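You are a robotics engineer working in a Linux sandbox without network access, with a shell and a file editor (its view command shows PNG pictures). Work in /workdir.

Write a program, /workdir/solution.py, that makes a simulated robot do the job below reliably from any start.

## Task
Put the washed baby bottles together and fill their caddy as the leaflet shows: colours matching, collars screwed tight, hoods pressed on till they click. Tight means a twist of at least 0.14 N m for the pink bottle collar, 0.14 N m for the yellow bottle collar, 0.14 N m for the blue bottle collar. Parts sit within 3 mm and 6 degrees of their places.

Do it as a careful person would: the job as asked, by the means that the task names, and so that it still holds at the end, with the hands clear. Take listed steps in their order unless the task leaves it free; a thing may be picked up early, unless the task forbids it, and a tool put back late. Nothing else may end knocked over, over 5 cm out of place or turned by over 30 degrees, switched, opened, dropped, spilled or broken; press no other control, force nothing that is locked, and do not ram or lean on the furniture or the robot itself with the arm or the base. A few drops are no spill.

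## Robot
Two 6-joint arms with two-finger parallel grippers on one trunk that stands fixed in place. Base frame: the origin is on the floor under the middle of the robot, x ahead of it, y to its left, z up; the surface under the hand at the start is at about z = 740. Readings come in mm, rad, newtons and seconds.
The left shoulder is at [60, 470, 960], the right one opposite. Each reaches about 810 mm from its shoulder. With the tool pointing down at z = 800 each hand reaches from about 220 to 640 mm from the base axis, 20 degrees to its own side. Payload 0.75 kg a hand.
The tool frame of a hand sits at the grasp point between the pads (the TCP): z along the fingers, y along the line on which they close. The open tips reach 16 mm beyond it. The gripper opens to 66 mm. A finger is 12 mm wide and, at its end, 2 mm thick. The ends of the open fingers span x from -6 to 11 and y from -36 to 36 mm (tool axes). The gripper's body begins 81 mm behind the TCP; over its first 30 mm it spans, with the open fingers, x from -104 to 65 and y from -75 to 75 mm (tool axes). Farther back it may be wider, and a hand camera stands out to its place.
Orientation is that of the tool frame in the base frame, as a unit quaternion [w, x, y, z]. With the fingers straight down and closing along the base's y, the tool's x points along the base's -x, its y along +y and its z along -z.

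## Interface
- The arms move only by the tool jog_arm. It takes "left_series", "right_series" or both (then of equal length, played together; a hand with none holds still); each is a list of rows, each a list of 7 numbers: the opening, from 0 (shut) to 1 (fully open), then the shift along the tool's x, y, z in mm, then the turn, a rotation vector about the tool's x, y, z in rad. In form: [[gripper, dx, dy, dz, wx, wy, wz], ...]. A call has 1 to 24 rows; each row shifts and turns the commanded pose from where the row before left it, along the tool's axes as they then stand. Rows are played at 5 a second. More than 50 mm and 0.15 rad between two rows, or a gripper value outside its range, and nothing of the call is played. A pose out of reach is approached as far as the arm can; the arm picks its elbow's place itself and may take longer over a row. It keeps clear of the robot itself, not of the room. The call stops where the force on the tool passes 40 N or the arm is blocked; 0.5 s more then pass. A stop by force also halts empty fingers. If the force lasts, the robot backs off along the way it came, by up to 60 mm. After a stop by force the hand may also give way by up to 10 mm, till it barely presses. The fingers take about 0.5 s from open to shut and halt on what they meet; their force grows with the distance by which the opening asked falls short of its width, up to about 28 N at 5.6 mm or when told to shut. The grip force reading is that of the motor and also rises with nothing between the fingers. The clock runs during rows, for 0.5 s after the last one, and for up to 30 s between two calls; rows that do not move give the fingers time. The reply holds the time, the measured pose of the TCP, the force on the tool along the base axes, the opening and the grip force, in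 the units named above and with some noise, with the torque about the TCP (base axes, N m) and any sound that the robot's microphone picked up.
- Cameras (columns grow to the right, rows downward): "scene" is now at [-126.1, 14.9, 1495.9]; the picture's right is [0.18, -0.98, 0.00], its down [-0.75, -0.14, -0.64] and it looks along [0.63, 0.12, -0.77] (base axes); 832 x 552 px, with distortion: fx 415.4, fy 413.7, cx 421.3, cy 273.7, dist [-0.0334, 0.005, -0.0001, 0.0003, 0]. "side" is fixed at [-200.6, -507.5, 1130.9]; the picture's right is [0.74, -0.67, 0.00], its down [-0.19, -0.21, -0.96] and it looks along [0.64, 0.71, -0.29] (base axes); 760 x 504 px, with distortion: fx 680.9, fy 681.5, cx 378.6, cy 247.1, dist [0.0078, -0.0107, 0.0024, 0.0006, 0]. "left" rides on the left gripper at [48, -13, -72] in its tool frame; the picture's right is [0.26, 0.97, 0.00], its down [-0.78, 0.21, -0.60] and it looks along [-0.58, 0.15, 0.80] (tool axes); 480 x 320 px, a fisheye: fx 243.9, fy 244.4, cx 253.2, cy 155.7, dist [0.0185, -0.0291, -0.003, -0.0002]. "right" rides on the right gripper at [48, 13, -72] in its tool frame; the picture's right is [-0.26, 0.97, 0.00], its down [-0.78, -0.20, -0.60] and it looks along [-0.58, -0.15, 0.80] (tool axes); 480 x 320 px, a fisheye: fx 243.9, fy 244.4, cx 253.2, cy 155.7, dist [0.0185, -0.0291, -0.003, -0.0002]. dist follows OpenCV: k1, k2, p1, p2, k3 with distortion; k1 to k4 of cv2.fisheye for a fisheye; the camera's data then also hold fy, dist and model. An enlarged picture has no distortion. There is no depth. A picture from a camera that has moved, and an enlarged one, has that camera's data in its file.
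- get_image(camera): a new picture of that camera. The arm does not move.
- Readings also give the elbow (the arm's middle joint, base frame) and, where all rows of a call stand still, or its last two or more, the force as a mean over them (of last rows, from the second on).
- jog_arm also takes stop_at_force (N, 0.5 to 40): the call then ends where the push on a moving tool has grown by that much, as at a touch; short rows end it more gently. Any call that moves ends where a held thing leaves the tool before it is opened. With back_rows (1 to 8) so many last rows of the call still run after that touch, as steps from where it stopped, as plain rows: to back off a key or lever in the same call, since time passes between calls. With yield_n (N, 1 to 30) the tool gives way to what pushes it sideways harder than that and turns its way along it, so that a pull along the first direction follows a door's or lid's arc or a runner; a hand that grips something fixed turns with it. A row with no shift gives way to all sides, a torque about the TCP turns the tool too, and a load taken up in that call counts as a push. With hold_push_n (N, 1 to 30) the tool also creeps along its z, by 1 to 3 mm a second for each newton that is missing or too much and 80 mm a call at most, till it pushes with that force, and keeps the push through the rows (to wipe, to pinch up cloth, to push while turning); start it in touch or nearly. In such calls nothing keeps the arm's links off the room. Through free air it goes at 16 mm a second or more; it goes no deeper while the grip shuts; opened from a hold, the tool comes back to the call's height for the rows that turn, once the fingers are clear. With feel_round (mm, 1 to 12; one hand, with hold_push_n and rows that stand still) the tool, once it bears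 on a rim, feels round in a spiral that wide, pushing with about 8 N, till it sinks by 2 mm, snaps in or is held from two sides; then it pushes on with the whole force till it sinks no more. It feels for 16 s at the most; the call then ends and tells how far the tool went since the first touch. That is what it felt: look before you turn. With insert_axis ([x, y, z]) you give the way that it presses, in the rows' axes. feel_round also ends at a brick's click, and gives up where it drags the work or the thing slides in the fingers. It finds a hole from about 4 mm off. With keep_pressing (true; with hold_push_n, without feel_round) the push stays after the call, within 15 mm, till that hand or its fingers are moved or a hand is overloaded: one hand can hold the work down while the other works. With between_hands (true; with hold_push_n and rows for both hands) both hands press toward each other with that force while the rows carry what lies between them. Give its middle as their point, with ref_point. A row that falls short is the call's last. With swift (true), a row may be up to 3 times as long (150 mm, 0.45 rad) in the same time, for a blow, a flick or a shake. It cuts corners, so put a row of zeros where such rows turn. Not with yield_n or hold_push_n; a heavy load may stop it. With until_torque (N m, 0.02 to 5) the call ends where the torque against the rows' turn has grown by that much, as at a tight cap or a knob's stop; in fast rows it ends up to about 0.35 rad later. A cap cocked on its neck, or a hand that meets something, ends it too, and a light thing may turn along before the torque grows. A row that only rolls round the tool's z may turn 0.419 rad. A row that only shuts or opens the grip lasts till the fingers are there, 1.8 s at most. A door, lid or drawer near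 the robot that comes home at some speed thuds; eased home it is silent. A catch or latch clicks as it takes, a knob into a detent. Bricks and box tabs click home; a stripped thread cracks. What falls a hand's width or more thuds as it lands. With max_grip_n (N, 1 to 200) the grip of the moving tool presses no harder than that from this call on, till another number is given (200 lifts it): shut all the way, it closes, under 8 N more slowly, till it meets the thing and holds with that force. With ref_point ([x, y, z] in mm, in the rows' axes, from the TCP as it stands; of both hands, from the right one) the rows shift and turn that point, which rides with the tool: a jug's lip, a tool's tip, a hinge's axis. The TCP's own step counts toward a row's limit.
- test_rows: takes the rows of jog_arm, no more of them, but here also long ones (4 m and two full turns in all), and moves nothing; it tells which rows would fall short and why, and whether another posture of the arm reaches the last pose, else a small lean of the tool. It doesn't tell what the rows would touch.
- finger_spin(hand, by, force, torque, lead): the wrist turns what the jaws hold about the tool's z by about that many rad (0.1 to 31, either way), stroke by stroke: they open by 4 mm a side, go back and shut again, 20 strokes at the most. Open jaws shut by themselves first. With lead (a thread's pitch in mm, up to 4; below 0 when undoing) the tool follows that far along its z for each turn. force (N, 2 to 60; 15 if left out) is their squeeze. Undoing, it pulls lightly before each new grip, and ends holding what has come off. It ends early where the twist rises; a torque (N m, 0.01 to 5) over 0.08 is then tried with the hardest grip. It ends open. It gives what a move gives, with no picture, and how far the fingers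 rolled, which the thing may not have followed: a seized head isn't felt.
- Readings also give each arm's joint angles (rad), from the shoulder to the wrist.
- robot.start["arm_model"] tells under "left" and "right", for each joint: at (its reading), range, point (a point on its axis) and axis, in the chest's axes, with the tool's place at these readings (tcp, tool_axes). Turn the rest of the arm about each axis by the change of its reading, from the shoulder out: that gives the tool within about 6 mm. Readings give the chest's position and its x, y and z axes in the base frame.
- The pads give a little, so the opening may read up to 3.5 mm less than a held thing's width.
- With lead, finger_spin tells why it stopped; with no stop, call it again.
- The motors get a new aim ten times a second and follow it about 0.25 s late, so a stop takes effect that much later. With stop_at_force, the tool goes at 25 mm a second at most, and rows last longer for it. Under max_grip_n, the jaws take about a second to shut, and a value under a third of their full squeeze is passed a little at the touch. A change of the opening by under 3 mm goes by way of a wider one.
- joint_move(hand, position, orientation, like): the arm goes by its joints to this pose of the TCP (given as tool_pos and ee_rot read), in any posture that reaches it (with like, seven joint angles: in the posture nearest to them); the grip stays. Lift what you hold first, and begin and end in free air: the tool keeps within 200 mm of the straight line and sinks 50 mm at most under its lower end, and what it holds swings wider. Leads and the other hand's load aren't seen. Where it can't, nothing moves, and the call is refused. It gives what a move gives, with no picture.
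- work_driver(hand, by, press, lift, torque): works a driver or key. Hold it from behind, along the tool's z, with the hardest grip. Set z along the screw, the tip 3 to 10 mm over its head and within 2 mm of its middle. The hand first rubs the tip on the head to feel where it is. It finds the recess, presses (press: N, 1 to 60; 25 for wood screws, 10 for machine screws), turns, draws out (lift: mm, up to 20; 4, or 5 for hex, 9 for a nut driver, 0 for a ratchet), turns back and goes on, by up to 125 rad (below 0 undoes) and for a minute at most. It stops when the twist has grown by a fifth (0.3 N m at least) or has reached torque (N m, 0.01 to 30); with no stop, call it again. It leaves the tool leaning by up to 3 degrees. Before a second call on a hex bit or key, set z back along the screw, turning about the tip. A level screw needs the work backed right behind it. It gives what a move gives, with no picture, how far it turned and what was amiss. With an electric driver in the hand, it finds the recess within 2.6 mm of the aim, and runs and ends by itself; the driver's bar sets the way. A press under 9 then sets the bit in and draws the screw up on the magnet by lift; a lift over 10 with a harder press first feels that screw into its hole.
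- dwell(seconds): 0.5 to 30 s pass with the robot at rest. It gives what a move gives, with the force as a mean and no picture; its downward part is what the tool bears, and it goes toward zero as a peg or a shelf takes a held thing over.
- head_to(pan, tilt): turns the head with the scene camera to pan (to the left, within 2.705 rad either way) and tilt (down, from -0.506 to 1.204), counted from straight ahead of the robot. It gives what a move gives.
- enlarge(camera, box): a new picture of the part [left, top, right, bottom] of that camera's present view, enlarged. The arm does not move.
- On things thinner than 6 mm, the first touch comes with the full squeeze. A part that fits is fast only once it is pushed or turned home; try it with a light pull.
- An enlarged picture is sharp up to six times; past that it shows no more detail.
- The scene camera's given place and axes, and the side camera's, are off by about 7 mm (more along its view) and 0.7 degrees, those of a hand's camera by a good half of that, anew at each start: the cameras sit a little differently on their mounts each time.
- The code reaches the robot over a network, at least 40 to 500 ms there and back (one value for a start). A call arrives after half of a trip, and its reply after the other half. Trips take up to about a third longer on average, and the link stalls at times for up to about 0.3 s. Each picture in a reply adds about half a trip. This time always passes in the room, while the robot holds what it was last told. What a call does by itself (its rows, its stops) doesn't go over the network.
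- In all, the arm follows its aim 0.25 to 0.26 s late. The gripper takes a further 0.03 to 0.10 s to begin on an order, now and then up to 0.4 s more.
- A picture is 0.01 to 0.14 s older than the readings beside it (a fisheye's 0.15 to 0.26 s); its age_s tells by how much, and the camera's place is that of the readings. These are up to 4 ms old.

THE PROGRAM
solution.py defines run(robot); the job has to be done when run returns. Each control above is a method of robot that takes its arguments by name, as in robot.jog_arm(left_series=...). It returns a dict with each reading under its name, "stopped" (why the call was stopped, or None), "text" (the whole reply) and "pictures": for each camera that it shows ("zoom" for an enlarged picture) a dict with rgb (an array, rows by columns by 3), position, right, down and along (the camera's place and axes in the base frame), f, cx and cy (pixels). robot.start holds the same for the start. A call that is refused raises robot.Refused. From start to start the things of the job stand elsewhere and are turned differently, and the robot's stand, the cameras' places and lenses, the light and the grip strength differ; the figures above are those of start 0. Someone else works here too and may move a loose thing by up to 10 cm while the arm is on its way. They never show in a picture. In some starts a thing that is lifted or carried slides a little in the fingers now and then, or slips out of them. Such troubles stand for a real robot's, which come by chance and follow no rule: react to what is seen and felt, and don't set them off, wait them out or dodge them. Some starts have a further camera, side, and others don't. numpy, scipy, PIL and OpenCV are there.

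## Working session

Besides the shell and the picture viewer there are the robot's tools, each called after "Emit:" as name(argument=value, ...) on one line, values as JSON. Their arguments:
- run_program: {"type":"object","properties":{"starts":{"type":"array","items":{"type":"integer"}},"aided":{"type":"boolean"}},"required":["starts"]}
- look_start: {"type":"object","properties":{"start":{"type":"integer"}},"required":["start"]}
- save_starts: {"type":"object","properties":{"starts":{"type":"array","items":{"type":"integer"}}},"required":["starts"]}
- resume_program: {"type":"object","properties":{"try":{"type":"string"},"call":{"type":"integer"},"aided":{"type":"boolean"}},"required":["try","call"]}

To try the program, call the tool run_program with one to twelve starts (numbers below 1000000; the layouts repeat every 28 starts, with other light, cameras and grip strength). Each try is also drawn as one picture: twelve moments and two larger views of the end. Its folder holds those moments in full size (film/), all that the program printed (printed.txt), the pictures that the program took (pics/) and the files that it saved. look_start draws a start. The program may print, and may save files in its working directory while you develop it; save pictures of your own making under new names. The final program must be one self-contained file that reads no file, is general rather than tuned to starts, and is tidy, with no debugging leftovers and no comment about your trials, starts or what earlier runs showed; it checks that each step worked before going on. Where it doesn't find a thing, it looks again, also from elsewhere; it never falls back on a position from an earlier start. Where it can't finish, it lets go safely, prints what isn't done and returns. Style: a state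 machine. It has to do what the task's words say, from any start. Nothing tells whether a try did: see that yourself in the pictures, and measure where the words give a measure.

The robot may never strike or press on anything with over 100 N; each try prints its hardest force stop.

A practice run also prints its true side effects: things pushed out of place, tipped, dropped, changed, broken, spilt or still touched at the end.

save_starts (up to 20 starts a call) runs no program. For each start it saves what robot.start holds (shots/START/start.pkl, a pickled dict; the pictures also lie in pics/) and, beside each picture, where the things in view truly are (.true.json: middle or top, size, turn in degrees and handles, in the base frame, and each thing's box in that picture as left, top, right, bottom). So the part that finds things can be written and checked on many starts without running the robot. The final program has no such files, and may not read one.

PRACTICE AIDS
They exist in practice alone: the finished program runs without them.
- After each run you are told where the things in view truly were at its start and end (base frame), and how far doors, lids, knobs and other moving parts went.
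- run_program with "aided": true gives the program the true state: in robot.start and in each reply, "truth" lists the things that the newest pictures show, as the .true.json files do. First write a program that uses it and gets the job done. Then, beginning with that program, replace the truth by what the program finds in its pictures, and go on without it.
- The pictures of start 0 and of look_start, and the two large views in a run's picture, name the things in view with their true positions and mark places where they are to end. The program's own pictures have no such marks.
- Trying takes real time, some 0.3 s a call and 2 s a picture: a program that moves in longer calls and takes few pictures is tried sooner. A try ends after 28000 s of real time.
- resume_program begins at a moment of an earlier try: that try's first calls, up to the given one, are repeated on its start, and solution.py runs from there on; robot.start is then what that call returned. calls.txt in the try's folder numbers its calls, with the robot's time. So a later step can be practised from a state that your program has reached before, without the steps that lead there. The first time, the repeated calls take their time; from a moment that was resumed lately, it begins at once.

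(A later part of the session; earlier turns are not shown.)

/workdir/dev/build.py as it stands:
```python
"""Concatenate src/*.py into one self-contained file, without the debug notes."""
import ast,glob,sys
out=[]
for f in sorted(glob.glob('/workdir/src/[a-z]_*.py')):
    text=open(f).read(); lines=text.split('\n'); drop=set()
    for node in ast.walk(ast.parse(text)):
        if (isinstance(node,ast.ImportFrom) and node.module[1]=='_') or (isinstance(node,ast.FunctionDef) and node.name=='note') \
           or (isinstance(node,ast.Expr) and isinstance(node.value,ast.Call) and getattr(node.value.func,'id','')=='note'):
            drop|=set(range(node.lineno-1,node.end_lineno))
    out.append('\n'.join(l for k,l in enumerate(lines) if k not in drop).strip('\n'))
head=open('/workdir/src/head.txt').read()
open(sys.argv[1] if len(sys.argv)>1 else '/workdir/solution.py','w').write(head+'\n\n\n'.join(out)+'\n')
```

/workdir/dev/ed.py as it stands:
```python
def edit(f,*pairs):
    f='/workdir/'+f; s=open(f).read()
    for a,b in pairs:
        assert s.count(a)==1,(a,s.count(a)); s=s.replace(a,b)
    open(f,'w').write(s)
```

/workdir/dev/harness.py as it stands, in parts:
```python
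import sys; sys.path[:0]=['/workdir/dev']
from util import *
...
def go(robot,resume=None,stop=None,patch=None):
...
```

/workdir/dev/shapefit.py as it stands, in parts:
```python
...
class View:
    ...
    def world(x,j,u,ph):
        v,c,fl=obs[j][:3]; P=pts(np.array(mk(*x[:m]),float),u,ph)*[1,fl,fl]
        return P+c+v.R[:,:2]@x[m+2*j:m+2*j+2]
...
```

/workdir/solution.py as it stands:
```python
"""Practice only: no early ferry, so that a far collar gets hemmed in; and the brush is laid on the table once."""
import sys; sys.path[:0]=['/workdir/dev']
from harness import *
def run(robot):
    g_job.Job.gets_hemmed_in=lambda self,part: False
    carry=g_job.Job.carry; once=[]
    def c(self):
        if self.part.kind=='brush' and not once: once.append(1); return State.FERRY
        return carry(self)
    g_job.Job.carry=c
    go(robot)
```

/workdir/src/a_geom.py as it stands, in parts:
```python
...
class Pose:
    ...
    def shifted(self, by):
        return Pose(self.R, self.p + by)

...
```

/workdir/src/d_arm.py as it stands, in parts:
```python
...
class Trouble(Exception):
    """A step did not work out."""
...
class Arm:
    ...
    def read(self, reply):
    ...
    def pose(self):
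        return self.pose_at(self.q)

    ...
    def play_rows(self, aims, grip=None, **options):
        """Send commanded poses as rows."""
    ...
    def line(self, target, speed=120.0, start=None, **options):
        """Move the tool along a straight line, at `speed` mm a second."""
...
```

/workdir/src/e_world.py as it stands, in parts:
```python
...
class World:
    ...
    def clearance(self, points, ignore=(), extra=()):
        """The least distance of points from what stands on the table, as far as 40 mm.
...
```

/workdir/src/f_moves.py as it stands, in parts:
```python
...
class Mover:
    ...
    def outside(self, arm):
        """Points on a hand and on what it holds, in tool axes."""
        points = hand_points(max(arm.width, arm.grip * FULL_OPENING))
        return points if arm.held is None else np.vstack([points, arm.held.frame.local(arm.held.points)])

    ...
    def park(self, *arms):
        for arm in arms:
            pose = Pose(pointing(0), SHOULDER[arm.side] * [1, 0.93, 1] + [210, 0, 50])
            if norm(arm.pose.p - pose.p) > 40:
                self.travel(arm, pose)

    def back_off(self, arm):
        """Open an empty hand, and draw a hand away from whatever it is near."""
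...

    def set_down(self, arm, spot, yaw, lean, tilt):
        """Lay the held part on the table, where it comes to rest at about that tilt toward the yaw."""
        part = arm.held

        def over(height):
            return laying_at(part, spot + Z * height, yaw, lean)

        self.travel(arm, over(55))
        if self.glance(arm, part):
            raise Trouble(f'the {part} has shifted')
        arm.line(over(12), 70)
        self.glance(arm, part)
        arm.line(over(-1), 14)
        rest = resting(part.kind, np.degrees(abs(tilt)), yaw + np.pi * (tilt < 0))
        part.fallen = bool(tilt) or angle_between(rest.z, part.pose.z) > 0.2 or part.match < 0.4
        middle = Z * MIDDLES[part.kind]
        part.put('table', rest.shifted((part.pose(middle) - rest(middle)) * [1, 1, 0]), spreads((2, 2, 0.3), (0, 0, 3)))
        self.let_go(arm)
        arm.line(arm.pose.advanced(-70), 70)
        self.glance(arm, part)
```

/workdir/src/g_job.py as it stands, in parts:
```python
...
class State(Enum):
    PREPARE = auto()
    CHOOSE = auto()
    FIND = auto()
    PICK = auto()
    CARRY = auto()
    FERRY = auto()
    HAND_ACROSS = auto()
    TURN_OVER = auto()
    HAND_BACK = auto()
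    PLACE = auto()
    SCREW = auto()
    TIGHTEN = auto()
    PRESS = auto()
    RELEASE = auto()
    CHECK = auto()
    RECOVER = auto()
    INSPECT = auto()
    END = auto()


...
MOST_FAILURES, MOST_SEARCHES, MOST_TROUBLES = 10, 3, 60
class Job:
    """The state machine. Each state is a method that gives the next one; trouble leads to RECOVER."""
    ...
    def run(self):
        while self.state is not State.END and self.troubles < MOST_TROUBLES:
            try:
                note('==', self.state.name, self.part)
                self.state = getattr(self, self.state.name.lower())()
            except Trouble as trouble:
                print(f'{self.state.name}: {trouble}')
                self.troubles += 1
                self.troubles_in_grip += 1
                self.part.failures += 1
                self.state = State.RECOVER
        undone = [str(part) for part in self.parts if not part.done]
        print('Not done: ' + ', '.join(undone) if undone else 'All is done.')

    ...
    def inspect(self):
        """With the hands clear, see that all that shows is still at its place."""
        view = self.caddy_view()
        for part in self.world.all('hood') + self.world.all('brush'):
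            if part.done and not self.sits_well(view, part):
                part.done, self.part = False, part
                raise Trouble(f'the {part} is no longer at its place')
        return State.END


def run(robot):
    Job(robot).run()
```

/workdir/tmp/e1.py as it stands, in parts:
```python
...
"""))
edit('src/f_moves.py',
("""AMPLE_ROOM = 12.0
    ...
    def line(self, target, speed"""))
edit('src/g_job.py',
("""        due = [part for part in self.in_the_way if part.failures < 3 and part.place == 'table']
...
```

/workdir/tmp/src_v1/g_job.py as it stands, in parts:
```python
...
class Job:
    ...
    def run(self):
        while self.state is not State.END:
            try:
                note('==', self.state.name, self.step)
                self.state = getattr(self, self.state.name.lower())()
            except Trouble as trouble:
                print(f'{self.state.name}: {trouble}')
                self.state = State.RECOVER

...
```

View /workdir/runs/044_start77/film.png

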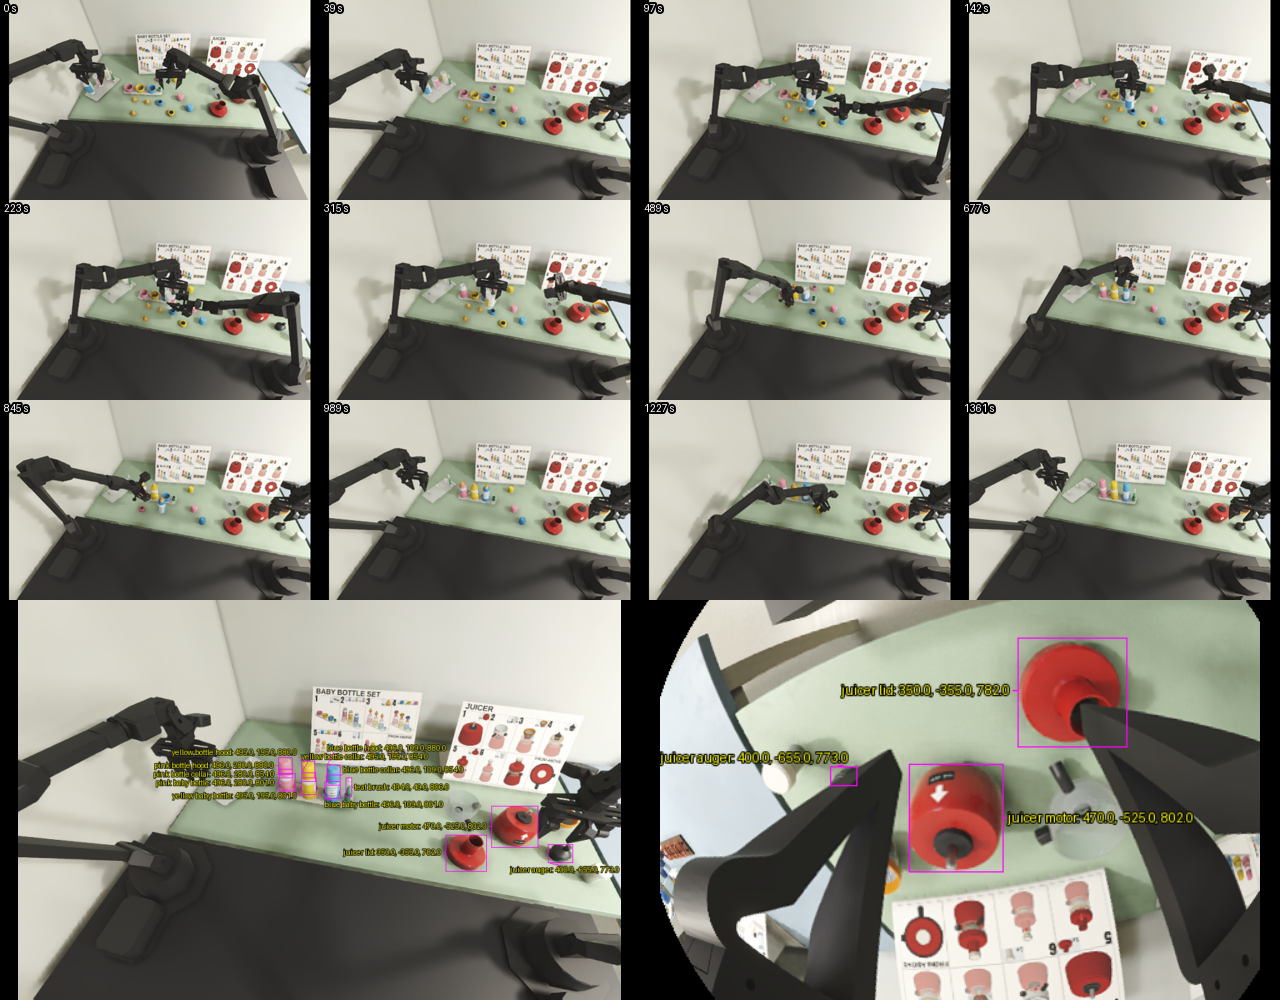

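```bash
cd /workdir && n=$(grep -n "refit blue bottle 0.58" runs/044_start77/log.txt | cut -d: -f1); sed -n "$((n-14)),$((n+42))p" runs/044_start77/log.txt | cut -c1-175 | grep -v CHECKPOINT
```

```text
  truth table [618.0, 65.0, 751.0] tilt 0 vs 0 err [-5.2  1.9 -0.2] rel [-0.7  0.6  0.8] m0.92  
     == PICK blue bottle
     plan left 11.4 [-40.   0.] False
   #378 t726 jog_a l n9  p[489.6 110.7 900.7] w64.4 g0.1 F[ 5.4 -5.1  1.1] Mz-0.02  
  look379 0.7s ycup0.8 bcup0.5 ybot0.5 bbot0.6 pcol0.8 ycol1.0 bcol0.9 phoo0.9 yhoo0.9 otea1.0 otea1.0 gtub0.8
  truth caddy [494.0, 110.0, 801.0] tilt 0 vs 0 err [-3.7  1.1 -0.2] rel [ 0.9 -0.8  0.2] m0.60  
   #380 t728 jog_a l n2  p[490.  109.9 871.4] w64.4 g0.0 F[ 1.2 -1.7  3.5] Mz0.02  
  look381 0.8s ycup0.7 bcup0.5 ybot0.4 bbot0.6 pcol0.8 ycol1.0 bcol0.9 phoo1.0 yhoo0.9 otea0.9 otea0.9 gtub0.8
  truth caddy [494.0, 110.0, 801.0] tilt 0 vs 0 err [-3.7  1.1 -0.2] rel [ 0.9 -0.8  0.2] m0.61  
   #382 t731 jog_a l n2  p[492.5 112.4 846.6] w64.4 g0.0 F[ 1.1 -2.3  4.4] Mz-0.02  
   #383 t733 jog_a l n5  p[491.7 111.6 831.2] w64.4 g0.1 F[ 3.  -1.5  3.9] Mz-0.05  
  look384 0.5s ycup0.8 bcup0.5 ybot0.3 bbot0.6 bcol0.6 yhoo1.0 otea0.9
  truth caddy [494.0, 110.0, 801.0] tilt 0 vs 0 err [-3.7  1.1 -0.2] rel [ 0.6 -0.8  0.7] m0.58  
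     refit blue bottle 0.58 0.79
  look384 0.4s ycup0.7 bcup0.5 ybot0.3 bbot0.8 bcol0.8 yhoo1.0 otea0.9
  truth caddy [494.0, 110.0, 801.0] tilt 0 vs 1 err [-4.9  1.1 -0.2] rel [-0.3 -0.8  0.6] m0.79  
PICK: the blue bottle has shifted
     == RECOVER blue bottle
   #386 t737 jog_a l n5  p[486.8 112.1 886.1] w64.4 g0.0 F[ 1.7 -3.  -6. ] Mz0.01  
     == CHOOSE blue bottle
  look389 0.5s pcup0.9 ycup0.9 pbot0.7 ybot0.6 ycol1.0 otea1.0 otea1.0 gbru0.9
  truth caddy [494.0, 110.0, 801.0] tilt 0 vs 1 err [-4.9  1.1 -0.2] rel [ 0.  -0.7 -0.1] m0.00  
  look389 0.9s pcup0.9 ycup0.9 bcup0.8 pbot0.7 ybot0.6 bbot0.6 pcol1.0 ycol1.0 bcol0.9 phoo1.0 yhoo1.0 otea1.0 otea1.0 otea0.9 gtub1.0 gbru0.9
  truth caddy [494.0, 110.0, 801.0] tilt 0 vs 1 err [-4.9  1.1 -0.2] rel [ 0.  -0.7  0.2] m0.57  
  look389 0.6s ycup0.8 bcup0.9 ybot0.6 bbot0.6 pcol1.0 ycol1.0 bcol1.0 phoo1.0 yhoo1.0 bhoo1.0 otea0.9 otea0.9 gtub1.0
  truth caddy [494.0, 110.0, 801.0] tilt 0 vs 1 err [-4.9  1.1 -0.2] rel [-0.2 -0.6  0.6] m0.61  
     == CHECK blue bottle
  look390 0.8s ycup0.9 bcup0.5 ybot0.4 bbot0.8 pcol0.8 ycol1.0 bcol0.8 phoo0.9 yhoo0.9 otea0.8 otea0.9 gtub0.7
  truth caddy [494.0, 110.0, 801.0] tilt 0 vs 1 err [-5.   1.1 -0.2] rel [-0.3 -0.8  0.2] m0.82  
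     sits [-3.2 -0.6  0.1] 0.8 0.82
   #391 t747 jog_a l n19  p[ 269.6  436.7 1009.8] w64.4 g0.1 F[ 6.4 -1.1  3.7] Mz-0.01  
  look392 0.8s pcup0.9 ycup0.7 bcup0.8 pbot0.6 ybot0.6 bbot0.6 pcol0.9 ycol1.0 bcol0.9 otea0.9 otea0.9 otea1.0 gtub0.9
  truth caddy [494.0, 110.0, 801.0] tilt 0 vs 1 err [-5.   1.  -0.2] rel [ 0.  -0.8 -0. ] m0.60  
     sits [-3.1 -0.7  0.1] 0.8 0.6
The blue bottle sits askew.
     == PICK blue bottle
     plan left 11.7 [-40.   0.] False
   #393 t752 jog_a l n17  p[489.1 111.  905.8] w64.4 g0.0 F[-14.7  12.6  -1.8] Mz-0.01  
  look394 0.8s ycup0.8 bcup0.5 ybot0.5 bbot0.8 pcol0.9 ycol1.0 bcol0.8 phoo1.0 yhoo0.9 otea0.9 otea1.0 gtub0.7
  truth caddy [494.0, 110.0, 801.0] tilt 0 vs 1 err [-5.1  1.  -0.2] rel [-0.1 -0.7  0.4] m0.84  
   #395 t755 jog_a l n2  p[490.7 110.3 872.2] w64.4 g0.2 F[ 1.9 -0.8  3.2] Mz0.0  
  look396 0.7s ycup0.8 bcup0.7 ybot0.4 bbot0.8 pcol0.8 ycol1.0 bcol0.8 phoo1.0 yhoo0.9 otea1.0 otea1.0 gtub0.8
  truth caddy [494.0, 110.0, 801.0] tilt 0 vs 1 err [-5.1  1.  -0.2] rel [-0.3 -0.8  0.2] m0.83  
   #397 t758 jog_a l n2  p[492.8 113.  846.8] w64.4 g0.1 F[ 2.4 -1.5  3.1] Mz-0.04  
   #398 t759 jog_a l n5  p[489.4 110.2 831.7] w64.4 g0.0 F[ 2.4 -2.1  3.2] Mz0.0  
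  look399 0.7s ycup0.7 bcup0.6 ybot0.3 bbot0.8 bcol0.8 yhoo0.9 otea0.9 gtub0.8
  truth caddy [494.0, 110.0, 801.0] tilt 0 vs 1 err [-5.1  1.1 -0.2] rel [-0.4 -0.8  0.6] m0.78  
     miss [ 0.4  0.6 -2. ] 0.1
   #400 t763 jog_a l n5 {'max_grip_n': 200} p[489.2 110.8 830.1] w50.0 g31.6 F[-6.3  5.4  3.9] Mz-0.01  
   #401 t764 jog_a l n6  p[487.4 113.  884.4] w50.0 g30.5 F[ 2.1 -2.3 -6. ] Mz-0.02  
  look402 0.7s ycup0.9 bcup0.5 ybot0.4 bbot0.7 ycol1.0 bcol0.7 otea0.9 otea0.9 gtub0.9
  truth hand [492.0, 111.0, 856.0] tilt 0 vs 1 err [-4.4  1.9 -1.3] rel [-0.2  0.2 -0.9] m0.70 (array([-1.3,  0.5, 81.3]), array([ 0.01, -0.  , -1.  ])) 
```

```bash
cd /workdir && cat > tmp/e3.py <<'EOF'
import sys; sys.path[:0]=['/workdir/dev']
from ed import edit
edit('src/g_job.py',
("""    INSPECT = auto()
""","""    INSPECT = auto()
    GIVE_UP = auto()
"""),
("""        while self.state is not State.END and self.troubles < MOST_TROUBLES:
""","""        while self.state is not State.END:
"""),
("""                self.state = State.RECOVER
""","""                self.state = State.RECOVER if self.troubles < MOST_TROUBLES else State.GIVE_UP
"""),
("""        return State.END


def run""","""        return State.END

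    def give_up(self):
        \"\"\"Nothing helps any more: lower what is still held till it rests, let go, and draw the hands back.\"\"\"
        for arm in self.link.arms.values():
            if arm.held:
                with suppress(Trouble):
                    self.mover.lower(arm)
            with suppress(Trouble):
                arm.held = None
                self.mover.back_off(arm)
                self.mover.park(arm)
        return State.END


def run"""))
edit('src/f_moves.py',
("""    def set_down(self, arm""","""    def lower(self, arm):
        \"\"\"Go straight down till the hand, or what it holds, is on the table or meets something.\"\"\"
        points = arm.pose(self.outside(arm))
        drop = next(down for down in range(0, 1000, 2)
                    if points[:, 2].min() - down < TABLE + 1 or self.world.clearance(points - Z * down) < 1)
        arm.play_rows([arm.aim.shifted(-Z * drop)], stop_at_force=25)

    def set_down(self, arm"""))
EOF
python3 tmp/e3.py; cat > dev/stub_giveup.py <<'EOF'
"""Practice only: every ferry fails, so that the program has to give up with a part in its hand."""
import sys; sys.path[:0]=['/workdir/dev']
from harness import *
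def run(robot):
    def fail(self): raise Trouble('staged')
    g_job.Job.ferry=fail; g_job.MOST_TROUBLES=2
    call=[int(l.split()[1]) for l in open('/workdir/runs/044_start71/log.txt') if l.startswith('CHECKPOINT') and 'FERRY' in l][0]
    go(robot,resume=f'/workdir/runs/044_start71/ck/{call}.pkl')
EOF
cp dev/stub_giveup.py solution.py; grep "CHECKPOINT.*FERRY" runs/044_start71/log.txt | head -3
```

```text
CHECKPOINT 328 FERRY
CHECKPOINT 417 FERRY
CHECKPOINT 444 FERRY
```

Emit:
resume_program(try="044_start71", call=328, aided=true)

```text
start 71: the program ran to its end; ended at 581 s after 9 calls; force stops 0; side effects: none; picture: runs/045_start71/film.png
truly, at the start (base frame, mm): pink baby bottle middle [508.0, 473.0, 800.0], turned 78.0 degrees; bottle teat middle [386.0, 255.0, 760.0], turned 114.0 degrees; yellow baby bottle middle [591.0, 455.0, 800.0], turned 148.0 degrees; bottle teat middle [406.0, 172.0, 760.0], turned 104.0 degrees; blue baby bottle middle [425.0, 490.0, 800.0], turned -142.0 degrees; bottle teat middle [330.0, 144.0, 760.0], turned 110.0 degrees; teat brush middle [578.0, 394.0, 805.0], turned 78.0 degrees; pink bottle collar middle [610.0, 44.0, 751.0], turned 76.0 degrees; pink bottle hood middle [454.0, -42.0, 762.0], turned 52.0 degrees; yellow bottle collar middle [363.0, 46.0, 751.0], turned 73.0 degrees; yellow bottle hood middle [550.0, -79.0, 762.0], turned 69.0 degrees; blue bottle collar middle [380.0, -59.0, 751.0], turned 89.0 degrees; blue bottle hood middle [417.0, -177.0, 762.0], turned 78.0 degrees; bottle drying board middle [504.0, 453.0, 765.0], turned -102.0 degrees; baby bottle caddy middle [495.0, 175.0, 760.0], turned -90.0 degrees; juicer lid middle [350.0, -355.0, 782.0], turned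 90.0 degrees
truly, at the end (base frame, mm): pink baby bottle middle [496.0, 280.0, 801.0], turned 78.0 degrees; bottle teat middle [494.0, 195.0, 870.0], turned 143.0 degrees; yellow baby bottle middle [494.0, 195.0, 801.0], turned 16.0 degrees; bottle teat middle [495.0, 109.0, 870.0], turned -175.0 degrees; blue baby bottle middle [496.0, 109.0, 801.0], turned -75.0 degrees; bottle teat middle [496.0, 279.0, 870.0], turned 137.0 degrees; teat brush middle [578.0, 394.0, 805.0], turned 78.0 degrees; pink bottle collar middle [610.0, 44.0, 751.0], turned 76.0 degrees; pink bottle hood middle [482.0, -89.0, 762.0], turned 48.0 degrees; yellow bottle collar middle [494.0, 195.0, 854.0], turned 176.0 degrees; yellow bottle hood middle [550.0, -79.0, 762.0], turned 69.0 degrees; blue bottle collar middle [397.0, -44.0, 751.0], turned 90.0 degrees; blue bottle hood middle [417.0, -177.0, 762.0], turned 78.0 degrees; juicer lid middle [350.0, -355.0, 782.0], turned 90.0 degrees; juicer motor middle [470.0, -525.0, 802.0], turned -90.0 degrees; juicer auger middle [400.0, -655.0, 773.0], turned 107.0 degrees
```

```bash
cd /workdir && grep -vE "look|CHECKPOINT" runs/045_start71/log.txt | cut -c1-220 | tail -22
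```

```text
     == FERRY blue collar
FERRY: staged
     == RECOVER blue collar
   #330 t566 jog_a r n4  p[376.1 -62.4 815.8] w46.1 g33.2 F[ 1.4  1.8 -6.6] Mz0.0  
   #331 t568 jog_a r n4  p[375.1 -62.3 859.6] w46.1 g33.5 F[ 1.4  1.1 -6.3] Mz0.02  
     == CHOOSE blue collar
  truth hand [381.0, -61.0, 852.0] tilt 0 vs 1 err [-5.4 -0.9 -0.3] rel [-2.   0.  -0.1] m0.00 (array([-0.5, -0.1, 18.6]), array([-0.02, -0.  , -1.  ])) 
  truth hand [381.0, -61.0, 852.0] tilt 0 vs 1 err [-4.8 -0.5  0.2] rel [-1.1  0.4  0.3] m1.00 (array([-0.4, -0.1, 18.6]), array([-0.02, -0.  , -1.  ])) 
  truth hand [381.0, -61.0, 852.0] tilt 0 vs 1 err [-4.9 -0.4  0.2] rel [-1.   0.4  0.5] m1.00 (array([-0.3, -0.1, 18.5]), array([-0.02, -0.  , -1.  ])) 
     == CARRY blue collar
     == FERRY blue collar
FERRY: staged
     == GIVE_UP blue collar
   #335 t576 jog_a r n3 {'stop_at_force': 25} p[378.9 -57.9 781.5] w46.1 g33.0 F[1.  1.6 3.2] Mz0.02  
   #336 t577 jog_a r n4  p[378.5 -58.  780.4] w63.4 g0.1 F[-1.  -0.3  3.3] Mz0.01  
   #337 t581 jog_a r n16  p[ 268.5 -438.  1008.8] w63.4 g0.1 F[6.1 0.9 1.3] Mz-0.02  
Not done: pink collar, blue collar, pink hood, yellow hood, blue hood, brush
```

```bash
cd /workdir && cat > tmp/e4.py <<'EOF'
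import sys; sys.path[:0]=['/workdir/dev']
from ed import edit
edit('src/f_moves.py',
("""        points = arm.pose(self.outside(arm))
        drop = next(down for down in range(0, 1000, 2)
                    if points[:, 2].min() - down < TABLE + 1 or self.world.clearance(points - Z * down) < 1)
        arm.play_rows([arm.aim.shifted(-Z * drop)], stop_at_force=25)
""","""        points, aims = arm.pose(self.outside(arm)), [arm.aim]
        while points[:, 2].min() > TABLE and self.world.clearance(points) > 0.5:
            points = points - 3 * Z
            aims.append(aims[-1].shifted(-3 * Z))
        arm.play_rows(aims, stop_at_force=25)
"""))
EOF
python3 tmp/e4.py
```

```text
(no output)
```

Emit:
resume_program(try="044_start71", call=328, aided=true)

```text
start 71: the program ran to its end; ended at 584 s after 10 calls; force stops 0; side effects: none; picture: runs/046_start71/film.png
truly, at the start (base frame, mm): pink baby bottle middle [508.0, 473.0, 800.0], turned 78.0 degrees; bottle teat middle [386.0, 255.0, 760.0], turned 114.0 degrees; yellow baby bottle middle [591.0, 455.0, 800.0], turned 148.0 degrees; bottle teat middle [406.0, 172.0, 760.0], turned 104.0 degrees; blue baby bottle middle [425.0, 490.0, 800.0], turned -142.0 degrees; bottle teat middle [330.0, 144.0, 760.0], turned 110.0 degrees; teat brush middle [578.0, 394.0, 805.0], turned 78.0 degrees; pink bottle collar middle [610.0, 44.0, 751.0], turned 76.0 degrees; pink bottle hood middle [454.0, -42.0, 762.0], turned 52.0 degrees; yellow bottle collar middle [363.0, 46.0, 751.0], turned 73.0 degrees; yellow bottle hood middle [550.0, -79.0, 762.0], turned 69.0 degrees; blue bottle collar middle [380.0, -59.0, 751.0], turned 89.0 degrees; blue bottle hood middle [417.0, -177.0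, 762.0], turned 78.0 degrees; bottle drying board middle [504.0, 453.0, 765.0], turned -102.0 degrees; baby bottle caddy middle [495.0, 175.0, 760.0], turned -90.0 degrees; juicer lid middle [350.0, -355.0, 782.0], turned 90.0 degrees
truly, at the end (base frame, mm): pink baby bottle middle [496.0, 280.0, 801.0], turned 78.0 degrees; bottle teat middle [494.0, 195.0, 870.0], turned 143.0 degrees; yellow baby bottle middle [494.0, 195.0, 801.0], turned 16.0 degrees; bottle teat middle [495.0, 109.0, 870.0], turned -175.0 degrees; blue baby bottle middle [496.0, 109.0, 801.0], turned -75.0 degrees; bottle teat middle [496.0, 279.0, 870.0], turned 137.0 degrees; teat brush middle [578.0, 394.0, 805.0], turned 78.0 degrees; pink bottle collar middle [610.0, 44.0, 751.0], turned 76.0 degrees; pink bottle hood middle [482.0, -89.0, 762.0], turned 48.0 degrees; yellow bottle collar middle [494.0, 195.0, 854.0], turned 176.0 degrees; yellow bottle hood middle [550.0, -79.0, 762.0], turned 69.0 degrees; blue bottle collar middle [390.0, -51.0, 751.0], turned 90.0 degrees; blue bottle hood middle [417.0, -177.0, 762.0], turned 78.0 degrees; juicer lid middle [350.0, -355.0, 782.0], turned 90.0 degrees; juicer motor middle [470.0, -525.0, 802.0], turned -90.0 degrees; juicer auger middle [400.0, -655.0, 773.0], turned 107.0 degrees
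```

```bash
cd /workdir && grep -vE "look|CHECKPOINT" runs/046_start71/log.txt | cut -c1-220 | tail -7
```

```text
FERRY: staged
     == GIVE_UP blue collar
   #335 t576 jog_a r n24 {'stop_at_force': 25} p[378.  -58.4 811.2] w46.1 g32.9 F[-0.3 -0.6  3.5] Mz-0.04  
   #336 t578 jog_a r n11 {'stop_at_force': 25} p[378.2 -58.7 777.8] w46.1 g32.7 F[-0.5 -0.9  3.4] Mz-0.06  
   #337 t580 jog_a r n4  p[379.3 -59.  777.2] w63.4 g0.1 F[-0.1  0.5  1.9] Mz0.06  
   #338 t584 jog_a r n16  p[ 270.2 -437.  1008.6] w63.4 g0.0 F[7.1 1.1 0.4] Mz0.02  
Not done: pink collar, blue collar, pink hood, yellow hood, blue hood, brush
```

```bash
cd /workdir && cat > tmp/e5.py <<'EOF'
import sys; sys.path[:0]=['/workdir/dev']
from ed import edit
edit('src/f_moves.py',
("""        points, aims = arm.pose(self.outside(arm)), [arm.aim]
        while points[:, 2].min() > TABLE and self.world.clearance(points) > 0.5:
            points = points - 3 * Z
            aims.append(aims[-1].shifted(-3 * Z))
        arm.play_rows(aims, stop_at_force=25)
""","""        pose, points = arm.pose, self.outside(arm)
        while pose(points)[:, 2].min() > TABLE and self.world.clearance(pose(points)) > 0.5:
            pose = pose.shifted(-2 * Z)
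        arm.line(pose, 20, stop_at_force=25)
"""))
EOF
python3 tmp/e5.py
```

```text
(no output)
```

Emit:
resume_program(try="044_start71", call=328, aided=true)

```text
start 71: the program ran to its end; ended at 585 s after 11 calls; force stops 0; side effects: none; picture: runs/047_start71/film.png
truly, at the start (base frame, mm): pink baby bottle middle [508.0, 473.0, 800.0], turned 78.0 degrees; bottle teat middle [386.0, 255.0, 760.0], turned 114.0 degrees; yellow baby bottle middle [591.0, 455.0, 800.0], turned 148.0 degrees; bottle teat middle [406.0, 172.0, 760.0], turned 104.0 degrees; blue baby bottle middle [425.0, 490.0, 800.0], turned -142.0 degrees; bottle teat middle [330.0, 144.0, 760.0], turned 110.0 degrees; teat brush middle [578.0, 394.0, 805.0], turned 78.0 degrees; pink bottle collar middle [610.0, 44.0, 751.0], turned 76.0 degrees; pink bottle hood middle [454.0, -42.0, 762.0], turned 52.0 degrees; yellow bottle collar middle [363.0, 46.0, 751.0], turned 73.0 degrees; yellow bottle hood middle [550.0, -79.0, 762.0], turned 69.0 degrees; blue bottle collar middle [380.0, -59.0, 751.0], turned 89.0 degrees; blue bottle hood middle [417.0, -177.0, 762.0], turned 78.0 degrees; bottle drying board middle [504.0, 453.0, 765.0], turned -102.0 degrees; baby bottle caddy middle [495.0, 175.0, 760.0], turned -90.0 degrees; juicer lid middle [350.0, -355.0, 782.0], turned 90.0 degrees
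truly, at the end (base frame, mm): pink baby bottle middle [496.0, 280.0, 801.0], turned 78.0 degrees; bottle teat middle [494.0, 195.0, 870.0], turned 143.0 degrees; yellow baby bottle middle [494.0, 195.0, 801.0], turned 16.0 degrees; bottle teat middle [495.0, 109.0, 870.0], turned -175.0 degrees; blue baby bottle middle [496.0, 109.0, 801.0], turned -75.0 degrees; bottle teat middle [496.0, 279.0, 870.0], turned 137.0 degrees; teat brush middle [578.0, 394.0, 805.0], turned 78.0 degrees; pink bottle collar middle [610.0, 44.0, 751.0], turned 76.0 degrees; pink bottle hood middle [482.0, -89.0, 762.0], turned 48.0 degrees; yellow bottle collar middle [494.0, 195.0, 854.0], turned 176.0 degrees; yellow bottle hood middle [550.0, -79.0, 762.0], turned 69.0 degrees; blue bottle collar middle [381.0, -61.0, 751.0], turned 90.0 degrees; blue bottle hood middle [417.0, -177.0, 762.0], turned 78.0 degrees; juicer lid middle [350.0, -355.0, 782.0], turned 90.0 degrees; juicer motor middle [470.0, -525.0, 802.0], turned -90.0 degrees; bottle drying board middle [504.0, 453.0, 765.0], turned -102.0 degrees
```

```bash
cd /workdir && grep -vE "look|CHECKPOINT" runs/047_start71/log.txt | cut -c1-220 | tail -7; python3 dev/build.py; awk 'length>120{print FILENAME": "FNR": "length}' solution.py; grep -nE "note\(|pickle|open\(|truth" solution.py; wc -l solution.py; python3 -c "import ast;ast.parse(open('solution.py').read())"; python3 -m pyflakes solution.py 2>&1 | head; grep -n "start=None\|start or\|start=" solution.py
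```

```text
     == GIVE_UP blue collar
   #335 t577 jog_a r n24 {'stop_at_force': 25} p[376.  -62.8 764.3] w46.1 g32.9 F[-0.3 -0.9  3.6] Mz-0.03  
   #336 t578 jog_a r n3 {'stop_at_force': 25} p[376.2 -62.5 759.4] w46.1 g33.4 F[-0.1 -0.3  7.8] Mz0.02  
   #337 t580 jog_a r n4  p[377.2 -62.7 758.8] w63.0 g0.0 F[ 0.1 -1.7  6.5] Mz0.04  
   #338 t582 jog_a r n6  p[374.7 -62.9 814.5] w63.4 g0.1 F[ 2.2  1.2 -6.1] Mz0.02  
   #339 t585 jog_a r n15  p[ 268.7 -436.2 1009.2] w63.4 g0.0 F[5.8 1.1 1.7] Mz0.02  
Not done: pink collar, blue collar, pink hood, yellow hood, blue hood, brush
2155 solution.py
python3.13: No module named pyflakes
894:    def line(self, target, speed=120.0, start=None, **options):
896:        start = start or self.pose_at(self.goal)
1635:    def take(self, arm, part, grasp, start=75):
1903:        mover.take(self.right, part, start=90, grasp=lambda: Pose(
1920:        self.mover.take(self.left, self.part, lambda: grasp_of(self.part, 0.0), start=70)
```

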